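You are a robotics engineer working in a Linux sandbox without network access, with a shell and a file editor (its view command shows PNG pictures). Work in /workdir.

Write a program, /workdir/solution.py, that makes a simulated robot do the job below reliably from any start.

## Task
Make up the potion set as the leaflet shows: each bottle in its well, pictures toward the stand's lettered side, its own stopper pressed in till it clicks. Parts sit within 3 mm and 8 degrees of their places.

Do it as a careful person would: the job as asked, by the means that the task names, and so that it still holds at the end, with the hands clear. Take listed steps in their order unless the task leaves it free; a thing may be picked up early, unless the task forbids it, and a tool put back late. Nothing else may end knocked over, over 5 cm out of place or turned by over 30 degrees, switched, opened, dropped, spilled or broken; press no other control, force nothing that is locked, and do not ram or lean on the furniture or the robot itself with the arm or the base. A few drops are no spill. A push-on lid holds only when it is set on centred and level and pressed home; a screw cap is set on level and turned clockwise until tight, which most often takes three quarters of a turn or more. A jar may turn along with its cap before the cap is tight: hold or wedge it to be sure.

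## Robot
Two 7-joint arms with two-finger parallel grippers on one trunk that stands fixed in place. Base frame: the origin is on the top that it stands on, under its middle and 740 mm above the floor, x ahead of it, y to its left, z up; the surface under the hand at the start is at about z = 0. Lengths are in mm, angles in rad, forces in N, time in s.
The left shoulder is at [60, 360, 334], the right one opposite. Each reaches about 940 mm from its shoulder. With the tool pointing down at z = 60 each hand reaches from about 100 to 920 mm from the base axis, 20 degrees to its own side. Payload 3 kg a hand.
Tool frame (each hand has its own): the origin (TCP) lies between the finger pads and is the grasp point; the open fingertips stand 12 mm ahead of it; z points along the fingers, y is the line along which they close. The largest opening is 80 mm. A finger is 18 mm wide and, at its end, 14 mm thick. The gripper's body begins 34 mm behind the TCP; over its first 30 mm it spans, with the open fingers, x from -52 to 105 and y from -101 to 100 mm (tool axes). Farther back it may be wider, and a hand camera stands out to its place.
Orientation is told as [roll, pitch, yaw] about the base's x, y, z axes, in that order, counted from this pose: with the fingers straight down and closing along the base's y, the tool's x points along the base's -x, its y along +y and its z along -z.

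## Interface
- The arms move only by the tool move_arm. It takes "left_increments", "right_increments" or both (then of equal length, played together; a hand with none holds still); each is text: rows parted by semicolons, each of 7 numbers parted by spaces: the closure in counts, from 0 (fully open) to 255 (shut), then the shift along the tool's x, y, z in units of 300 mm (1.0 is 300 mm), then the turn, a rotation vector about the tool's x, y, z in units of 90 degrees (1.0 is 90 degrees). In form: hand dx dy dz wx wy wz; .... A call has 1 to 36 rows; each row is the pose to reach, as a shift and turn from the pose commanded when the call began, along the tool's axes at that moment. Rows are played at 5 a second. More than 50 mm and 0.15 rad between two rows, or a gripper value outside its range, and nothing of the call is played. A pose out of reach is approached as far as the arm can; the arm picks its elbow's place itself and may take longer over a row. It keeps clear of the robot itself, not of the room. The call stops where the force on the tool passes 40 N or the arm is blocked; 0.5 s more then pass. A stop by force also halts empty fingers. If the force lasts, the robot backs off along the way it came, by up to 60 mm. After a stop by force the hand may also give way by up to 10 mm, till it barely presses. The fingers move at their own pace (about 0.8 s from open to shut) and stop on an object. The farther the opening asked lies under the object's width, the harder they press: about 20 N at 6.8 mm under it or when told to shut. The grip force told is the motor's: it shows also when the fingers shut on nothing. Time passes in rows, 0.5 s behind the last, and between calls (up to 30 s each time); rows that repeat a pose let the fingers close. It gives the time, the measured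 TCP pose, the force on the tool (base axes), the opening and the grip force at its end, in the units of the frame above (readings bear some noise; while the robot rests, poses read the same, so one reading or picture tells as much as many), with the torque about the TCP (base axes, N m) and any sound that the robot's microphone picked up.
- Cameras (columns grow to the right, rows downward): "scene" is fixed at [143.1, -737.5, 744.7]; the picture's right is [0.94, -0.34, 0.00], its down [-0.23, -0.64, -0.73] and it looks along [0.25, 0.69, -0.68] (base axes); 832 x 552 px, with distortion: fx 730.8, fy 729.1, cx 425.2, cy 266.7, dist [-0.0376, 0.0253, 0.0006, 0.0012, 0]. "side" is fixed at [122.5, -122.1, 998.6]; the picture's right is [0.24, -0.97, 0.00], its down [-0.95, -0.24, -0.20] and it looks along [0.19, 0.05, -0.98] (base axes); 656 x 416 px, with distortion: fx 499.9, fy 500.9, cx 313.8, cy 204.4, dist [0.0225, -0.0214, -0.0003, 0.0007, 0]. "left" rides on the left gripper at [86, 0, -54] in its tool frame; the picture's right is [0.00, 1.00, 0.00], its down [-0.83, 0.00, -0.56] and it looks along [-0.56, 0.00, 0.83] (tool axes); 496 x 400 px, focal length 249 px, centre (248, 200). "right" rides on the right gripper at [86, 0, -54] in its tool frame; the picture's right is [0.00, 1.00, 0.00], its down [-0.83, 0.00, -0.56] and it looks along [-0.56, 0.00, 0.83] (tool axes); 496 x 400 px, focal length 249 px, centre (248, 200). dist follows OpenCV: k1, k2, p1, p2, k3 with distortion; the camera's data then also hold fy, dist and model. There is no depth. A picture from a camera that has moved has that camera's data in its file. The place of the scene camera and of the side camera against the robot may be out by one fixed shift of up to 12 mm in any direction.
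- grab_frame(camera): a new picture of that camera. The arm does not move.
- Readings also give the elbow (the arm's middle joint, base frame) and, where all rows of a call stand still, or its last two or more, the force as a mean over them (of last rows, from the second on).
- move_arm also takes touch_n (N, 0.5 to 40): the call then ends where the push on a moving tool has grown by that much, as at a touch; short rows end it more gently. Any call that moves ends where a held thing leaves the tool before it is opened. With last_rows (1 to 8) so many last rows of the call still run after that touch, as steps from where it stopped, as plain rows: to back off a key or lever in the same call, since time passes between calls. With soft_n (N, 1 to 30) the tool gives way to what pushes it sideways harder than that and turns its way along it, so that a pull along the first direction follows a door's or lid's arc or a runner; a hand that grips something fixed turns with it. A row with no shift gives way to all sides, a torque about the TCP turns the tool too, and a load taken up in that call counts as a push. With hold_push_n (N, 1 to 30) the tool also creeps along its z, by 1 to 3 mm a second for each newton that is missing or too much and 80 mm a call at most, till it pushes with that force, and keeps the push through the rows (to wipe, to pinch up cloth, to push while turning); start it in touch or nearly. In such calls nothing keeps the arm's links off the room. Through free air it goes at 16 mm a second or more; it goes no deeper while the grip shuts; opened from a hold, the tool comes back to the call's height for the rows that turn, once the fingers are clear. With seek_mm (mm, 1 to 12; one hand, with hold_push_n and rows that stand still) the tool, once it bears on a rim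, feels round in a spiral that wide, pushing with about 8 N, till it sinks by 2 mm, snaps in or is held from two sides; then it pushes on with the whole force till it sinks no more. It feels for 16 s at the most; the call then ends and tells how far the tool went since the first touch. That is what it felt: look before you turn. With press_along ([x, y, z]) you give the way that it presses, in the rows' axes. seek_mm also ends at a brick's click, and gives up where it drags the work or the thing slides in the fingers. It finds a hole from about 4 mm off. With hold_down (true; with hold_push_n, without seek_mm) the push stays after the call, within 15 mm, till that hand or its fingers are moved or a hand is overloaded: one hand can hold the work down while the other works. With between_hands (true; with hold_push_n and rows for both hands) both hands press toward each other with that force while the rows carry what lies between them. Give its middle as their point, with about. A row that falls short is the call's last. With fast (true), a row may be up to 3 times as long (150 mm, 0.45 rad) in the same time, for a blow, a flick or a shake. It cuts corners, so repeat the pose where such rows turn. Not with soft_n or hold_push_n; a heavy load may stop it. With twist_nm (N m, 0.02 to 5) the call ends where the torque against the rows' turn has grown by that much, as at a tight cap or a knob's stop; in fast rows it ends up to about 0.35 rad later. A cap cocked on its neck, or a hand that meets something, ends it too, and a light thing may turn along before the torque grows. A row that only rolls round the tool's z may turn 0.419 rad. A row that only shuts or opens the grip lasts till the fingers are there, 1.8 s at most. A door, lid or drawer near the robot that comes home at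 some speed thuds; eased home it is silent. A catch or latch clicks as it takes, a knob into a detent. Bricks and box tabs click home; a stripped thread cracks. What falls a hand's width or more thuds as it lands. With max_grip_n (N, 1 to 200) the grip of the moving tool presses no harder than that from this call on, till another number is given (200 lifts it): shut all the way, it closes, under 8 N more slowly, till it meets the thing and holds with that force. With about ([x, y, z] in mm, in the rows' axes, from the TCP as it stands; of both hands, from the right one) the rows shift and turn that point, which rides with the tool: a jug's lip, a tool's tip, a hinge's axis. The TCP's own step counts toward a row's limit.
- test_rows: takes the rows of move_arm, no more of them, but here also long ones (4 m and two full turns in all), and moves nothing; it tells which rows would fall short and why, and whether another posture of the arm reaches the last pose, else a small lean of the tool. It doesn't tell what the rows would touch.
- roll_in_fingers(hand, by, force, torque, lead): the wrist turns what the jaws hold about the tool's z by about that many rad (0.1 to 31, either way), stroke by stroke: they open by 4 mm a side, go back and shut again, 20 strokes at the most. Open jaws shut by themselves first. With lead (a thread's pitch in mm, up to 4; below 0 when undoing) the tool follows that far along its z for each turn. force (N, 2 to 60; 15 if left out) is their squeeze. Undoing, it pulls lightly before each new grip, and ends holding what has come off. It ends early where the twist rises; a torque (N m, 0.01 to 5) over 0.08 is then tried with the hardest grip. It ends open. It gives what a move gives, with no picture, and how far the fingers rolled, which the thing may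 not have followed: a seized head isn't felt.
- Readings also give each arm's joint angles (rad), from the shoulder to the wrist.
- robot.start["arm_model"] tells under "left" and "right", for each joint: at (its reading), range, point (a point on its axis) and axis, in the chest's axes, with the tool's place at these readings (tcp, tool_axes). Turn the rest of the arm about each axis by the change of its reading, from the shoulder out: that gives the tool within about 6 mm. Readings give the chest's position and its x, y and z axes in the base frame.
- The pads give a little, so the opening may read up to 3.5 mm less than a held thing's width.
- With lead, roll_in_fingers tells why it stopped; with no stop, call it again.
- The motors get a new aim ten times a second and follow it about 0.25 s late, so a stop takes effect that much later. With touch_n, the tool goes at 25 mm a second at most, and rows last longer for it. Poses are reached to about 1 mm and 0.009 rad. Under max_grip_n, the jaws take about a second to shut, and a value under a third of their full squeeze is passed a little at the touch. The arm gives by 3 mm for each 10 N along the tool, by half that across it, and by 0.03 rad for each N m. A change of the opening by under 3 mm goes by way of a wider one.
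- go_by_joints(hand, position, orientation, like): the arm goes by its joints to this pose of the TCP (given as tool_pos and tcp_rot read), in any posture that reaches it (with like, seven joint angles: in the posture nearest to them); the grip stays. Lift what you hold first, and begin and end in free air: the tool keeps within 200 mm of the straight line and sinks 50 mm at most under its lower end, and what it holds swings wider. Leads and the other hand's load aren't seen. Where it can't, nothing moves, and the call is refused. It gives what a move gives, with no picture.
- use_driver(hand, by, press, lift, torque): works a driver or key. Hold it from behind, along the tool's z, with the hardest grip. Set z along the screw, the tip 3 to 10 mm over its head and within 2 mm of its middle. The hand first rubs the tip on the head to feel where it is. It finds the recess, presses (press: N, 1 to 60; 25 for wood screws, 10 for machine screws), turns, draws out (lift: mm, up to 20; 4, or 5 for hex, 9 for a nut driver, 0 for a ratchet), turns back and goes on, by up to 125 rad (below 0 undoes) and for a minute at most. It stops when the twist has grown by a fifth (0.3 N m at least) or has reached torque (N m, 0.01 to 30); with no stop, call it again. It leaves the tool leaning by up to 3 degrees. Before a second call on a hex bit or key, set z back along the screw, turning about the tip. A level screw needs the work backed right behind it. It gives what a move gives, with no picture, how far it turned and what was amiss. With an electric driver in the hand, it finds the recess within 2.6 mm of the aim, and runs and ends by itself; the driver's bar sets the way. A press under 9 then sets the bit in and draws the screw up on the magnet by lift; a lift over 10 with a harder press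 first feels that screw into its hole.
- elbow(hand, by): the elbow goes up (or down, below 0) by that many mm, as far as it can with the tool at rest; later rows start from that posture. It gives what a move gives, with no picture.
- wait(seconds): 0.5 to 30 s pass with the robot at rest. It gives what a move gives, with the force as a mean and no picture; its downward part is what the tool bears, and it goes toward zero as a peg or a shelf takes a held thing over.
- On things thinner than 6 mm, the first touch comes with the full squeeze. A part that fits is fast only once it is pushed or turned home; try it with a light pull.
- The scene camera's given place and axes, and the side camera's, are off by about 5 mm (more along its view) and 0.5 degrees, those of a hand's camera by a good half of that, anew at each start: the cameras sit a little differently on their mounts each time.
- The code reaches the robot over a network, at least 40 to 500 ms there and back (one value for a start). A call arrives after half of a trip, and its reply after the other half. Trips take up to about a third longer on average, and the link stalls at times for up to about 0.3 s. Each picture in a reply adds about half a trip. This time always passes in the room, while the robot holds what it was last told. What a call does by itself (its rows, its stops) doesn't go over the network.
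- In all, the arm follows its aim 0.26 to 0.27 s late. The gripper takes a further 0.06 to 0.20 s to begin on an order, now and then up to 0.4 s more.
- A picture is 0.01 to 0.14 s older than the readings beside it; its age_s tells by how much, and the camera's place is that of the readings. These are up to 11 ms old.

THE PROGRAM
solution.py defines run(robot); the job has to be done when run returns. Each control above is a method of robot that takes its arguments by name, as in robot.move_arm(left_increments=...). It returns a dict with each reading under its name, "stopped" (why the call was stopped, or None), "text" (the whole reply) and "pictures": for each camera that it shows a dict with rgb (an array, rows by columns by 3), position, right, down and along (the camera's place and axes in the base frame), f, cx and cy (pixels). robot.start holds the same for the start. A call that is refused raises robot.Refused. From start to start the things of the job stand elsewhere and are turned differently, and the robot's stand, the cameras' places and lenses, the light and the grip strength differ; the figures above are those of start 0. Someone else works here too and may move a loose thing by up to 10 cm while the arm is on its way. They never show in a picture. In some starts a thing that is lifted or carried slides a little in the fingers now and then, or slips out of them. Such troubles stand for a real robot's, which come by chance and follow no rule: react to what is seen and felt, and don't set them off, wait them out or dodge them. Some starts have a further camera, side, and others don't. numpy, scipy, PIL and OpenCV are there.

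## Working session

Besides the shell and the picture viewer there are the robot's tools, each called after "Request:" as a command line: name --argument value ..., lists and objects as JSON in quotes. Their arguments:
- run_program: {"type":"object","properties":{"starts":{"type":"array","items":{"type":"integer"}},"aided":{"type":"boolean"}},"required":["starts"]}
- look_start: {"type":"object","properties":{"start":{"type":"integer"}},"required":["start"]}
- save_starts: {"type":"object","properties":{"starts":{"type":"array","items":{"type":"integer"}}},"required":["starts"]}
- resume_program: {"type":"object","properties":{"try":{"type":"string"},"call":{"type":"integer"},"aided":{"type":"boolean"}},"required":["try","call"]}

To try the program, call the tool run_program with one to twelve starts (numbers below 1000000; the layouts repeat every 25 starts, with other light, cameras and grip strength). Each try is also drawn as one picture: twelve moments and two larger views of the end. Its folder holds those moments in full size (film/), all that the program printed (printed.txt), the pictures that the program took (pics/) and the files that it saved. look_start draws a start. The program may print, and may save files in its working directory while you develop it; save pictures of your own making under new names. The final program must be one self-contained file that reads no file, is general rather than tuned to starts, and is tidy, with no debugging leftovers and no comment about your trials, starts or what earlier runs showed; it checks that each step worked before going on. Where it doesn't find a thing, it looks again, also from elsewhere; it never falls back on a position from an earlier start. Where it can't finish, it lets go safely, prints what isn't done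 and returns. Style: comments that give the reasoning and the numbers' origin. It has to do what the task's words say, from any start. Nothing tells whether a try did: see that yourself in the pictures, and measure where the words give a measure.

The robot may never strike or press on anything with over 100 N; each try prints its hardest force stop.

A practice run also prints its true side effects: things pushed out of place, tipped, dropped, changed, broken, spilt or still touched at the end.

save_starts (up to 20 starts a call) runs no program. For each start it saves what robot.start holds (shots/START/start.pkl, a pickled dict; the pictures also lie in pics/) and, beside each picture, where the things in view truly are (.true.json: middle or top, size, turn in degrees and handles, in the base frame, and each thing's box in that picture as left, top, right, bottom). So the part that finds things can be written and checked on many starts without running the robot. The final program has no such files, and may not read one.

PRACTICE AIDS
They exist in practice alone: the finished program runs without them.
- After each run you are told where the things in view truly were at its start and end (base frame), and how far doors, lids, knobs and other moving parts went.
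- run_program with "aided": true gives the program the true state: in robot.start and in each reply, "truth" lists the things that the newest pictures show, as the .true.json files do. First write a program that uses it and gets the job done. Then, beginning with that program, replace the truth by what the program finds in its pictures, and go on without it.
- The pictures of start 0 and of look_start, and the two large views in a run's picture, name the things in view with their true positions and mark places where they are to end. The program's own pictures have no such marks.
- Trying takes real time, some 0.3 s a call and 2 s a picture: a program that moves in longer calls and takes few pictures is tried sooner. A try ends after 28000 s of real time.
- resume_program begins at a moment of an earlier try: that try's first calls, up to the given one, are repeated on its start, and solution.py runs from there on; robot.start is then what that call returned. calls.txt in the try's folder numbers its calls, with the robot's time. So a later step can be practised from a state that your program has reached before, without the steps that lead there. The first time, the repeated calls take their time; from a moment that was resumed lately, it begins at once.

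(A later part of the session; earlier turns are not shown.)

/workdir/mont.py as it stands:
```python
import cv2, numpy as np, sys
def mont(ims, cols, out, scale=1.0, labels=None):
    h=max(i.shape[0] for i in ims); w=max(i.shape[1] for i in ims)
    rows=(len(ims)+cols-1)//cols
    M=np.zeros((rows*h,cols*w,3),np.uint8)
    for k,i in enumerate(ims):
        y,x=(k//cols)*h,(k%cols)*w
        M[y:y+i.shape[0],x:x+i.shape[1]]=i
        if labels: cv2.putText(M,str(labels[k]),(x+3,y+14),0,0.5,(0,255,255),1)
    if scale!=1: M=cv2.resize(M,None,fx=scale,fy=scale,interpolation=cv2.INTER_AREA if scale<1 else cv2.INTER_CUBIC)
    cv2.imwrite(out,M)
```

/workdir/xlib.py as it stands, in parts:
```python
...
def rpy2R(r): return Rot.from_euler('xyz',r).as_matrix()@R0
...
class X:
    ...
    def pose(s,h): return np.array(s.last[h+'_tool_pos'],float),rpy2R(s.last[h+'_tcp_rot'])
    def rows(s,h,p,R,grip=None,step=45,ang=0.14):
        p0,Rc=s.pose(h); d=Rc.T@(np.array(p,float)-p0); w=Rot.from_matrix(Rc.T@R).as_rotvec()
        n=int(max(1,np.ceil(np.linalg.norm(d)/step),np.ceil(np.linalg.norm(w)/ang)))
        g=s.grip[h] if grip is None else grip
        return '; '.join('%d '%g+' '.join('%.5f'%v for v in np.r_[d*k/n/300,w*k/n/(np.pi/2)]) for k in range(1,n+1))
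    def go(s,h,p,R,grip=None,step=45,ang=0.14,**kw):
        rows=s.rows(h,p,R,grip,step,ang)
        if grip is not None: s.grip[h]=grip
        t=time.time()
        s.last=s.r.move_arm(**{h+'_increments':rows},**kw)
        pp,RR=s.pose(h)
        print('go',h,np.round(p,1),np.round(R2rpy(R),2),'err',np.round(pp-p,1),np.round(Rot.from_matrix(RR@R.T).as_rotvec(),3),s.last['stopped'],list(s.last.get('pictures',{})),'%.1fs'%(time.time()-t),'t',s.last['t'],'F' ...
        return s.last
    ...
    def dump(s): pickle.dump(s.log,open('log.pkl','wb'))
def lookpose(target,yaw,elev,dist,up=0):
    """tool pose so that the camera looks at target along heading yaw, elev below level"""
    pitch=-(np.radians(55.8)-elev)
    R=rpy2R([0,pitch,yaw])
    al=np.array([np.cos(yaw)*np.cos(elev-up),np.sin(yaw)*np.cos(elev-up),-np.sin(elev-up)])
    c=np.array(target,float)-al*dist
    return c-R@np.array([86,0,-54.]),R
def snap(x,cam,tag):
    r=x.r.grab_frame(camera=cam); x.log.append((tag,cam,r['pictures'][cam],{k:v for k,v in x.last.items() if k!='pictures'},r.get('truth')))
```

View /workdir/v/b.png

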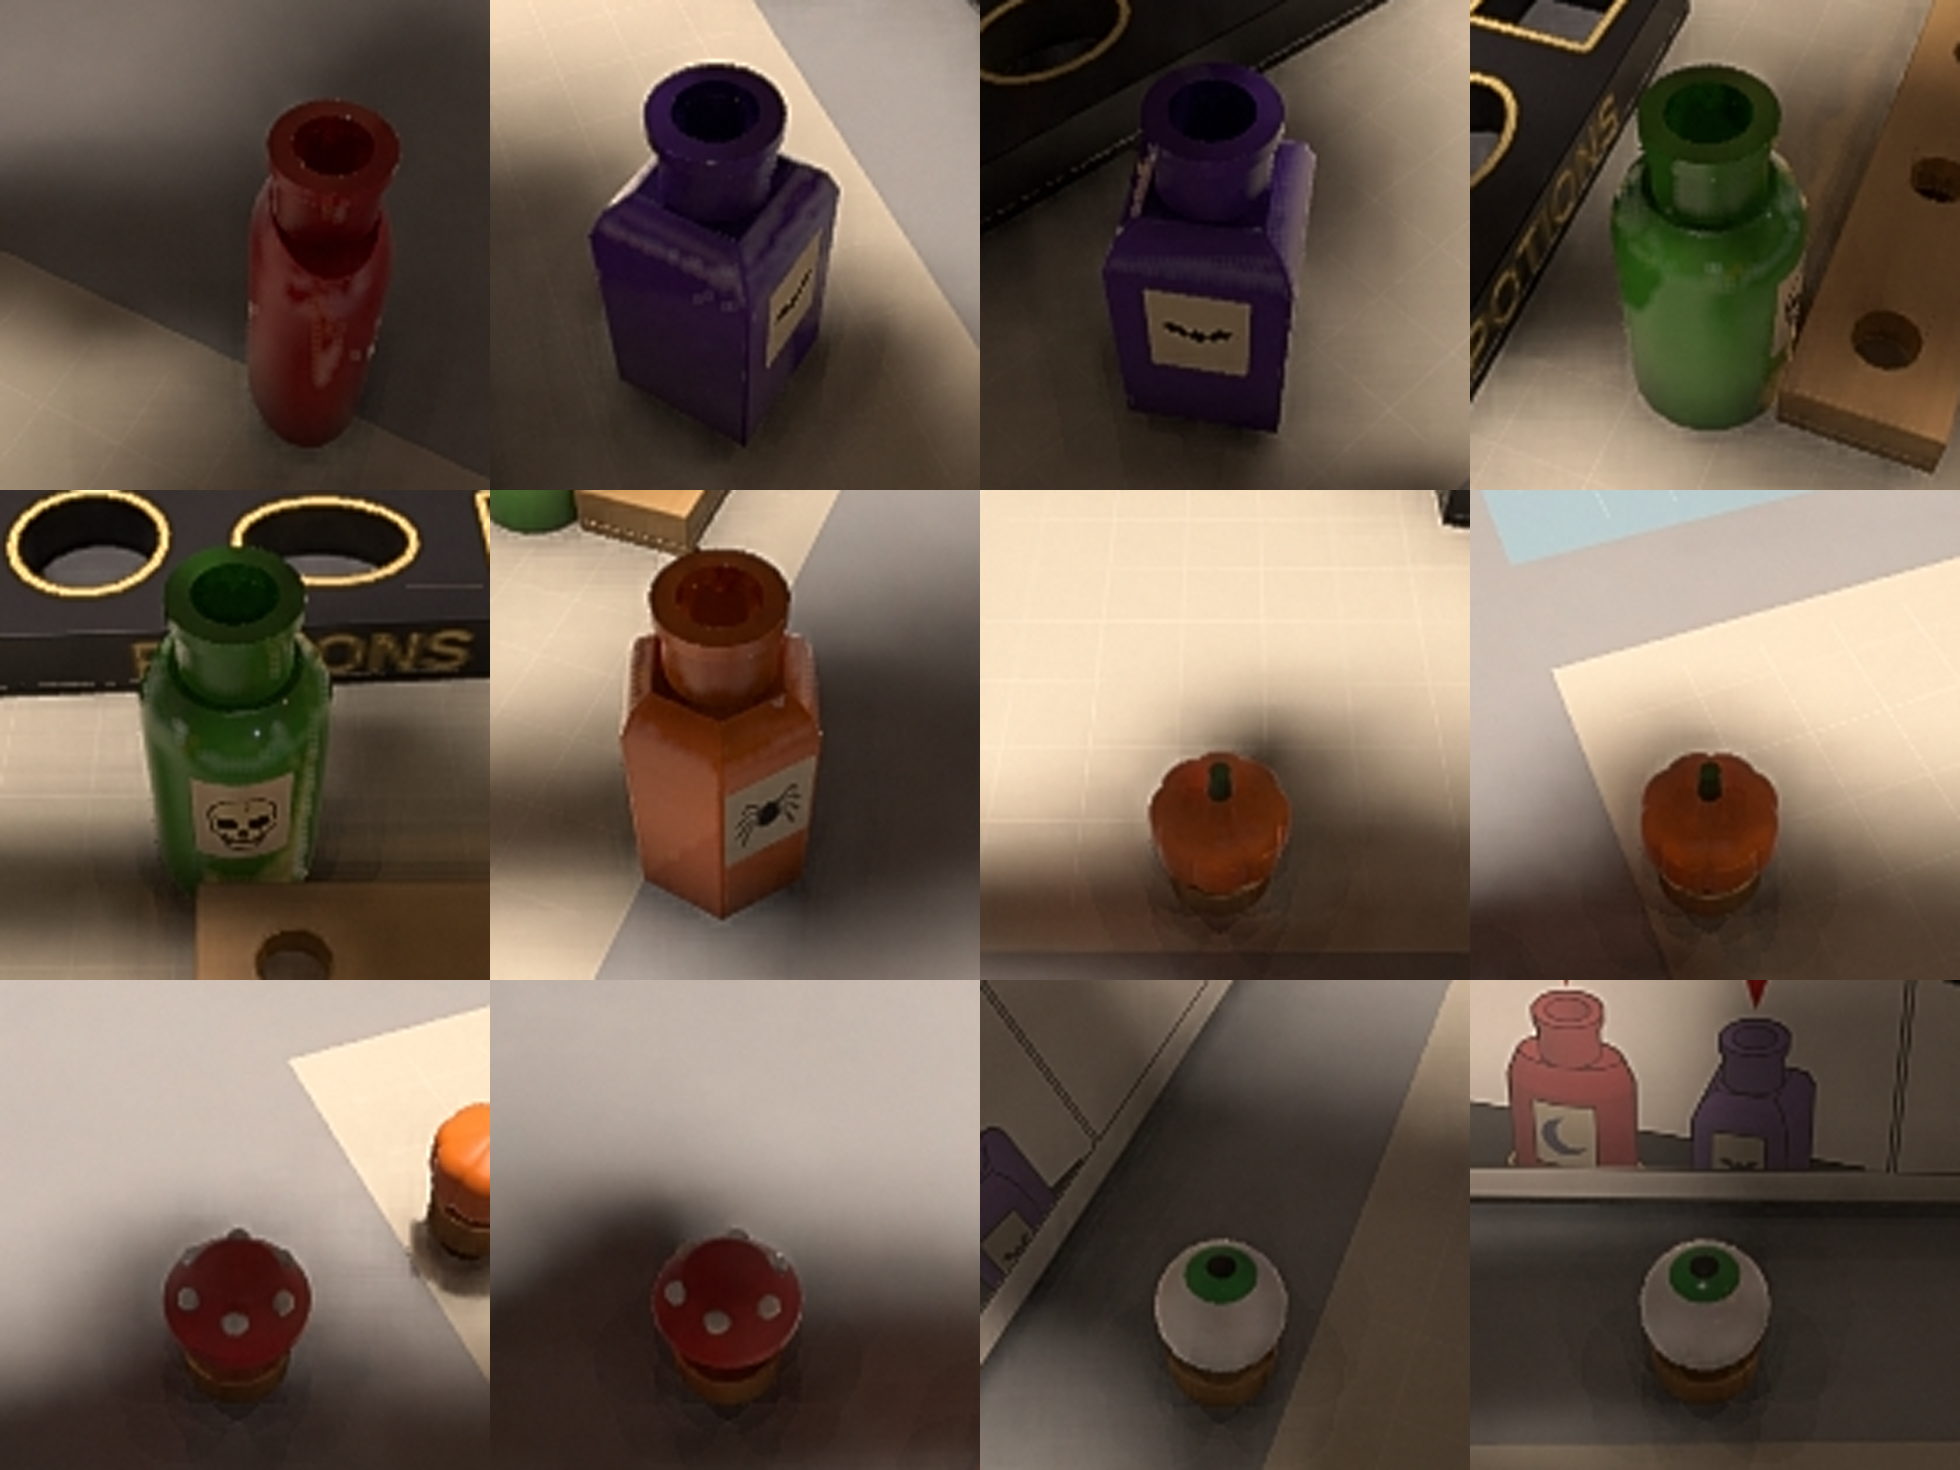

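```bash
cd /workdir; cat xlib.py > solution.py; cat >> solution.py <<'E'
def run(robot):
    x=X(robot)
    T={t['name']:t for t in robot.start['truth']}
    x.go('right',[480,-420,330],rpy2R([0,0,0]))
    x.go('left',[450,60,330],rpy2R([0,0,0]))
    x.go('right',[400,-200,250],rpy2R([0,0,0]),grip=150)
    c=np.array([400,-200,300.])
    for el,d in ((0.1,260),):
        p,R=lookpose(c,-1.57,el,d); x.go('left',p+[0,40,0],R); x.go('left',p,R); 
        for yaw in (0,0.8,1.57,-0.8,-1.57):
            x.go('right',[400,-200,250],rpy2R([0,0,yaw])); snap(x,'left','hand%.1f'%yaw); snap(x,'scene','hand%.1f'%yaw)
        x.go('right',[400,-200,250],rpy2R([0,0,-1.57]),grip=0);x.go('right',[400,-200,250],rpy2R([0,0,-1.57]),grip=0);snap(x,'left','handopen')
        p,R=lookpose(c+[0,0,100],-1.57,0.1,330); x.go('left',p,R)
        for yaw in (-1.57,0,1.57):
            x.go('right',[400,-200,250],rpy2R([0,0,yaw])); snap(x,'left','handfar%.1f'%yaw)
    x.go('right',[400,-400,330],rpy2R([0,0,0]))
    x.go('right',[200,-700,400],rpy2R([0,0,-1.]))
    x.go('left',[400,0,250],rpy2R([0,0,0]))
    for q in ([0,0,60],[-30,0,250],[40,0,130],[60,0,200]):
        print(q,robot.test_rows(left_increments=x.rows('left',q,rpy2R([0,0,-1.57]),step=100,ang=1))['text'])
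    # post
    for yaw,el,d in ((-1.57,0.5,300),(-2.2,0.5,300),(-2.9,0.7,300)):
        p,R=lookpose([0,0,100],yaw,el,d)
        x.go('left',[350,100,300],rpy2R([0,0,yaw])); x.go('left',p,R); snap(x,'left','post'); x.go('left',[350,100,300],rpy2R([0,0,yaw]))
    x.go('left',[350,0,200],rpy2R([0,0,-1]))
    S=np.array([400,-290.])
    for n,z,yaw in [('oval potion bottle',45,-60),('square potion bottle',45,-53),('round potion bottle',45,-86),('six-sided potion bottle',45,-69),('pumpkin stopper',28,-60),('toadstool stopper',31,-30),('crystal stopper',28,-60),('eyeball stopper',28,-10)]:
        c=np.array(T[n]['centre'][:2]); R=rpy2R([0,0,np.radians(yaw)]); R2=rpy2R([0,0,np.radians(-90 if 'bottle' in n else -60)])
        print('##',n)
        x.go('left',np.r_[c,150],R,grip=80)
        x.go('left',np.r_[c,z+20],R); x.go('left',np.r_[c,z],R,step=10)
        x.go('left',np.r_[c,z],R,grip=255); snap(x,'left','held '+n)
        x.go('left',np.r_[c,150],R); snap(x,'left','held '+n)
        x.go('left',np.r_[S,150],R2); x.go('left',np.r_[S,z+12],R2); x.go('left',np.r_[S,z-3],R2,touch_n=3)
        x.go('left',x.pose('left')[0],R2,grip=0); x.go('left',np.r_[S,150],R2)
        for yw in (-1.57,-0.9):
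            Rl=rpy2R([0,-np.radians(56),yw]); d=np.array([np.cos(yw),np.sin(yw),0])
            cam=np.r_[S,45 if 'bottle' in n else 33]-d*(75 if 'bottle' in n else 55)
            p=cam-Rl@np.array([86,0,-54.])
            x.go('left',p+[0,0,70],Rl); x.go('left',p,Rl,step=20); snap(x,'left','side '+n); x.go('left',p+[0,0,70],Rl)
        x.go('left',np.r_[S,150],R2); x.go('left',np.r_[S,z+20],R2); x.go('left',np.r_[S,z],R2,step=10); x.go('left',np.r_[S,z],R2,grip=255)
        x.go('left',np.r_[S,150],R2); x.go('left',np.r_[c,150],R); x.go('left',np.r_[c,z+12],R); x.go('left',np.r_[c,z-3],R,touch_n=3)
        x.go('left',x.pose('left')[0],R,grip=80); x.go('left',np.r_[c,150],R)
    x.dump()
E
```

```text
(no output)
```

Request:
run_program --starts '[0]' --aided true

```text
start 0: the program ran to its end; ended at 435 s after 290 calls; force stops 0; side effects: none; picture: runs/006_start0/film.png
truly, at the start (base frame, mm): potion stand middle [366.0, -97.0, 10.0], turned -90.0 degrees; round potion bottle middle [294.0, -104.0, 35.0], turned -86.0 degrees; square potion bottle middle [454.0, -150.0, 35.0], turned 37.0 degrees; six-sided potion bottle middle [204.0, -17.0, 35.0], turned -129.0 degrees; oval potion bottle middle [300.0, -306.0, 35.0], turned -60.0 degrees; toadstool stopper middle [169.0, 64.0, 20.0], turned 127.0 degrees; pumpkin stopper middle [229.0, 78.0, 21.0], turned 157.0 degrees; crystal stopper middle [162.0, -227.0, 25.0], turned 154.0 degrees; eyeball stopper middle [520.0, -27.0, 20.0], turned 167.0 degrees; leaflet middle [657.0, -171.0, 133.0], turned -91.0 degrees; ghost shade middle [396.0, 253.0, 48.0], turned -100.0 degrees; leaflet middle [645.0, 383.0, 133.0], turned -90.0 degrees
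truly, at the end (base frame, mm): potion stand middle [366.0, -97.0, 10.0], turned -90.0 degrees; round potion bottle middle [294.0, -105.0, 35.0], turned -87.0 degrees; square potion bottle middle [455.0, -150.0, 35.0], turned 37.0 degrees; six-sided potion bottle middle [267.0, 51.0, 16.0], turned -91.0 degrees; oval potion bottle middle [299.0, -306.0, 35.0], turned -60.0 degrees; toadstool stopper middle [169.0, 65.0, 20.0], turned 126.0 degrees; pumpkin stopper middle [206.0, 116.0, 16.0], turned -114.0 degrees; crystal stopper middle [162.0, -227.0, 25.0], turned 154.0 degrees; eyeball stopper middle [519.0, -27.0, 20.0], turned 166.0 degrees; leaflet middle [657.0, -171.0, 133.0], turned -91.0 degrees; ghost shade middle [396.0, 253.0, 48.0], turned -100.0 degrees; witch hat middle [281.0, 268.0, 23.0], turned -90.0 degrees; leaflet middle [645.0, 383.0, 133.0], turned -90.0 degrees
 0.006] None [] 0.7s t 408.0 F [0.2, 0.1, -0.2] w 80.0 0.1
go left [ 400.  -327.9  144.1] [ 0.   -0.98 -1.57] err [-0.9 -0.7 -0.4] [ 0.002 -0.007 -0.005] None [] 1.1s t 410.4 F [-0.8, -0.6, 0.4] w 80.0 0.0
go left [ 400.  -327.9   74.1] [ 0.   -0.98 -1.57] err [ 0.1 -0.8  0.2] [0.001 0.004 0.004] None [] 0.7s t 412.0 F [-0.1, 0.0, -0.8] w 80.0 0.1
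go left [ 400.  -327.9  144.1] [ 0.   -0.98 -1.57] err [-0.2  0.2  0.5] [-0.002 -0.001  0.001] None [] 0.6s t 413.7 F [0.1, -0.3, 0.6] w 80.0 0.0
go left [ 423.5 -319.7  144.1] [ 0.   -0.98 -0.9 ] err [ 0.1 -0.1 -0.2] [-0.002  0.005 -0.007] None [] 0.8s t 415.5 F [0.4, 0.3, 0.0] w 80.0 0.0
go left [ 423.5 -319.7   74.1] [ 0.   -0.98 -0.9 ] err [0.6 1.1 0.1] [ 0.    -0.003  0.005] None [] 1.5s t 417.1 F [0.1, -0.1, 0.2] w 80.0 0.1
go left [ 423.5 -319.7  144.1] [ 0.   -0.98 -0.9 ] err [-0.8 -1.   0.1] [-0.001 -0.002  0.003] None [] 0.6s t 418.8 F [-0.1, -0.2, -0.5] w 80.0 0.0
go left [ 400. -290.  150.] [ 0.    0.   -1.05] err [0.1 0.3 0.1] [ 0.001 -0.004 -0.007] None [] 1.1s t 421.2 F [0.5, 0.4, 0.3] w 80.0 0.1
go left [ 400. -290.   48.] [ 0.    0.   -1.05] err [ 0.4 -0.2  0.9] [0.    0.004 0.003] None [] 0.6s t 422.6 F [-0.8, 0.0, -0.2] w 80.0 0.1
go left [ 400. -290.   28.] [ 0.    0.   -1.05] err [-0.2  0.9 -0.4] [0.001 0.004 0.003] None [] 0.5s t 424.0 F [-0.4, -0.3, 0.5] w 80.0 0.0
go left [ 400. -290.   28.] [ 0.    0.   -1.05] err [-0.6 -1.  -0.2] [-0.003 -0.004 -0.001] None [] 0.6s t 425.6 F [-0.1, -0.6, 0.4] w 21.6 20.1
go left [ 400. -290.  150.] [ 0.    0.   -1.05] err [ 0.3  0.3 -0.2] [ 0.003 -0.001  0.   ] None [] 1.0s t 427.0 F [0.2, 0.7, -0.1] w 21.7 20.2
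go left [520. -27. 150.] [ 0.    0.   -0.17] err [-0.7 -0.9 -1.2] [-0.002  0.002 -0.   ] None [] 1.5s t 429.3 F [-0.1, 0.6, 0.3] w 21.7 20.5
go left [520. -27.  40.] [ 0.    0.   -0.17] err [0.9 0.6 0.8] [-0.002  0.002 -0.002] None [] 1.0s t 430.6 F [-0.3, -0.4, 0.2] w 21.7 20.1
go left [520. -27.  25.] [ 0.    0.   -0.17] err [ 0.4 -0.4  3. ] [-0.002  0.002 -0.002] stopped in row 1 (left hand): the force on the tool changed by as much as was asked; the commanded pose now lies on the row's line, as far along as the tool got [] 1.2s t 432.3 F [-0.2, 0.0, 0.6] w 21.7 19.7
go left [520.4 -27.4  28. ] [ 0.    0.   -0.17] err [-0.5  1.2 -1.1] [ 0.007 -0.001  0.007] None [] 0.9s t 433.9 F [0.2, -0.7, 0.0] w 54.3 0.1
go left [520. -27. 150.] [ 0.    0.   -0.17] err [0.1 1.  0.1] [-0.003 -0.007 -0.003] None [] 0.7s t 435.2 F [0.0, -0.4, -0.4] w 54.3 0.1
```

```bash
cd /workdir; grep -v '^go' runs/006_start0/printed.txt | cut -c1-400; grep -A18 '## six' runs/006_start0/printed.txt | cut -c1-220; grep ' 2[0-9]\.[0-9]$\| 19\.[0-9]$' runs/006_start0/printed.txt | awk '{print $(NF-1)}' | tr '\n' ' '; python3 -c "
from mont import *
import pickle
L=pickle.load(open('runs/006_start0/log.pkl','rb'))
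ims=[l[2]['rgb'][::-1,::-1,::-1] for l in L if l[0][:4] in('hand','post') and l[1]=='left']
mont(ims,4,'v/a.png',1)
ims=[l[2]['rgb'][::-1,::-1,::-1] for l in L if l[0][:4] in('side')]
mont(ims,4,'v/b.png',1)
ims=[l[2]['rgb'][::-1,::-1,::-1] for l in L if l[0][:4] in('held')]
mont(ims,4,'v/c.png',1)
"
```

```text
[0, 0, 60] left hand would fall short: row 4, 5 (row 4: the arm would meet the robot's body; short by 15.0 mm and 0.052 rad; no clear posture reaches the last pose from here)
[-30, 0, 250] left hand would fall short: row 4, 5 (row 4: the arm would meet the robot's body; short by 10.0 mm and 0.035 rad; no clear posture reaches the last pose from here)
[40, 0, 130] left hand would fall short: row 4 (row 4: the arm would meet the robot's body; short by 61.0 mm and 0.262 rad; no clear posture reaches the last pose from here)
[60, 0, 200] left hand would fall short: row 4 (row 4: the arm would meet the robot's body; short by 29.0 mm and 0.14 rad; no clear posture reaches the last pose from here; it does with the tool turned by [0.0, 0.524, 0.0] rad about the base axes)
## oval potion bottle
## square potion bottle
## round potion bottle
## six-sided potion bottle
## pumpkin stopper
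## toadstool stopper
## crystal stopper
## eyeball stopper
## six-sided potion bottle
go left [204. -17. 150.] [ 0.   0.  -1.2] err [-0.2  0.6 -1.1] [-0.003  0.001  0.001] None [] 1.0s t 205.9 F [0.3, 0.3, 0.3] w 54.4 0.0
go left [204. -17.  65.] [ 0.   0.  -1.2] err [ 1.  -0.8  0.6] [0.004 0.001 0.001] None [] 0.7s t 207.1 F [0.3, 0.5, 0.4] w 54.4 0.0
go left [204. -17.  45.] [ 0.   0.  -1.2] err [-1.2 -0.2  0. ] [ 0.003 -0.001  0.001] None [] 0.7s t 208.6 F [-0.2, -0.5, -0.4] w 54.4 0.0
go left [204. -17.  45.] [ 0.   0.  -1.2] err [ 1.  -0.1  1.3] [-0.005  0.     0.001] None [] 0.8s t 210.1 F [0.0, -0.7, 2.1] w 31.7 20.1
go left [204. -17. 150.] [ 0.   0.  -1.2] err [-0.8  1.2 -0.9] [0.002 0.001 0.001] None [] 0.9s t 211.9 F [-0.7, 0.4, 0.3] w 0.1 14.0
go left [ 400. -290.  150.] [ 0.    0.   -1.57] err [-197.2  273.5   -1.1] [0.002 0.    0.37 ] stopped in row 1 (left hand): the held thing left the tool; the commanded pose is now the measured one [] 0.5s t 213.2 F [0.2
go left [ 400. -290.   57.] [ 0.    0.   -1.57] err [-0.7 -0.4 -1.2] [ 0.008  0.002 -0.   ] None [] 1.1s t 215.6 F [0.6, -1.0, 0.1] w 0.1 14.2
go left [ 400. -290.   42.] [ 0.    0.   -1.57] err [ 0.6 -0.2 -0.3] [-0.005  0.004 -0.007] None [] 1.0s t 217.0 F [-0.9, 0.2, -0.3] w 0.1 13.9
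go left [ 400.6 -290.2   41.7] [ 0.    0.   -1.57] err [ 0.  -0.3  1. ] [ 0.    -0.007  0.005] None [] 0.7s t 218.5 F [-0.4, -1.2, 0.4] w 79.9 0.0
go left [ 400. -290.  150.] [ 0.    0.   -1.57] err [-0.5  0.6 -0.2] [-0.002  0.    -0.   ] None [] 0.8s t 220.1 F [-0.6, 0.4, 0.5] w 79.9 0.1
go left [ 400.  -307.9  156.1] [ 0.   -0.98 -1.57] err [-0.7 -1.1  0.6] [ 0.     0.002 -0.006] None [] 1.3s t 223.1 F [0.0, -0.5, -0.5] w 79.9 0.1
go left [ 400.  -307.9   86.1] [ 0.   -0.98 -1.57] err [ 0.7  1.  -0.2] [0.001 0.002 0.003] None [] 1.1s t 225.5 F [0.3, 0.5, 0.3] w 79.9 0.3
go left [ 400.  -307.9  156.1] [ 0.   -0.98 -1.57] err [-0.2 -0.8  0.4] [0.001 0.002 0.003] None [] 0.7s t 227.2 F [1.0, 0.1, 0.4] w 79.9 0.0
go left [ 411.1 -304.   156.1] [ 0.   -0.98 -0.9 ] err [ 0.3  0.4 -0.3] [-0.009  0.002  0.   ] None [] 1.3s t 229.1 F [0.2, 0.4, 0.5] w 79.9 0.1
go left [ 411.1 -304.    86.1] [ 0.   -0.98 -0.9 ] err [-0.   0.4 -0.1] [ 0.002 -0.005  0.001] None [] 0.8s t 230.7 F [-0.5, -0.6, -0.2] w 79.9 0.1
go left [ 411.1 -304.   156.1] [ 0.   -0.98 -0.9 ] err [-1.6  0.8 -0.8] [ 0.003 -0.003 -0.002] None [] 0.6s t 232.3 F [-0.4, 0.0, 0.5] w 79.9 0.0
go left [ 400. -290.  150.] [ 0.    0.   -1.57] err [1.9 0.  0.1] [ 0.005  0.004 -0.   ] None [] 1.1s t 234.9 F [-0.3, 0.2, 0.9] w 79.9 0.0
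go left [ 400. -290.   65.] [ 0.    0.   -1.57] err [ 2.1 -1.   1.4] [-0.003  0.    -0.   ] None [] 0.5s t 236.2 F [0.4, -0.5, 0.2] w 79.9 0.1
24.7 24.7 24.7 24.7 24.7 24.6 24.6 24.6 24.6 24.6 29.5 29.5 29.5 29.5 29.5 29.8 29.8 29.8 29.8 29.8 31.5 31.5 31.5 31.5 31.5 31.6 31.6 31.6 31.6 31.6 31.7 24.4 24.4 24.4 24.4 24.4 24.7 24.7 24.4 24.4 24.4 21.6 21.5 21.5 21.5 21.5 21.6 21.7 21.7 21.7 21.7 
```

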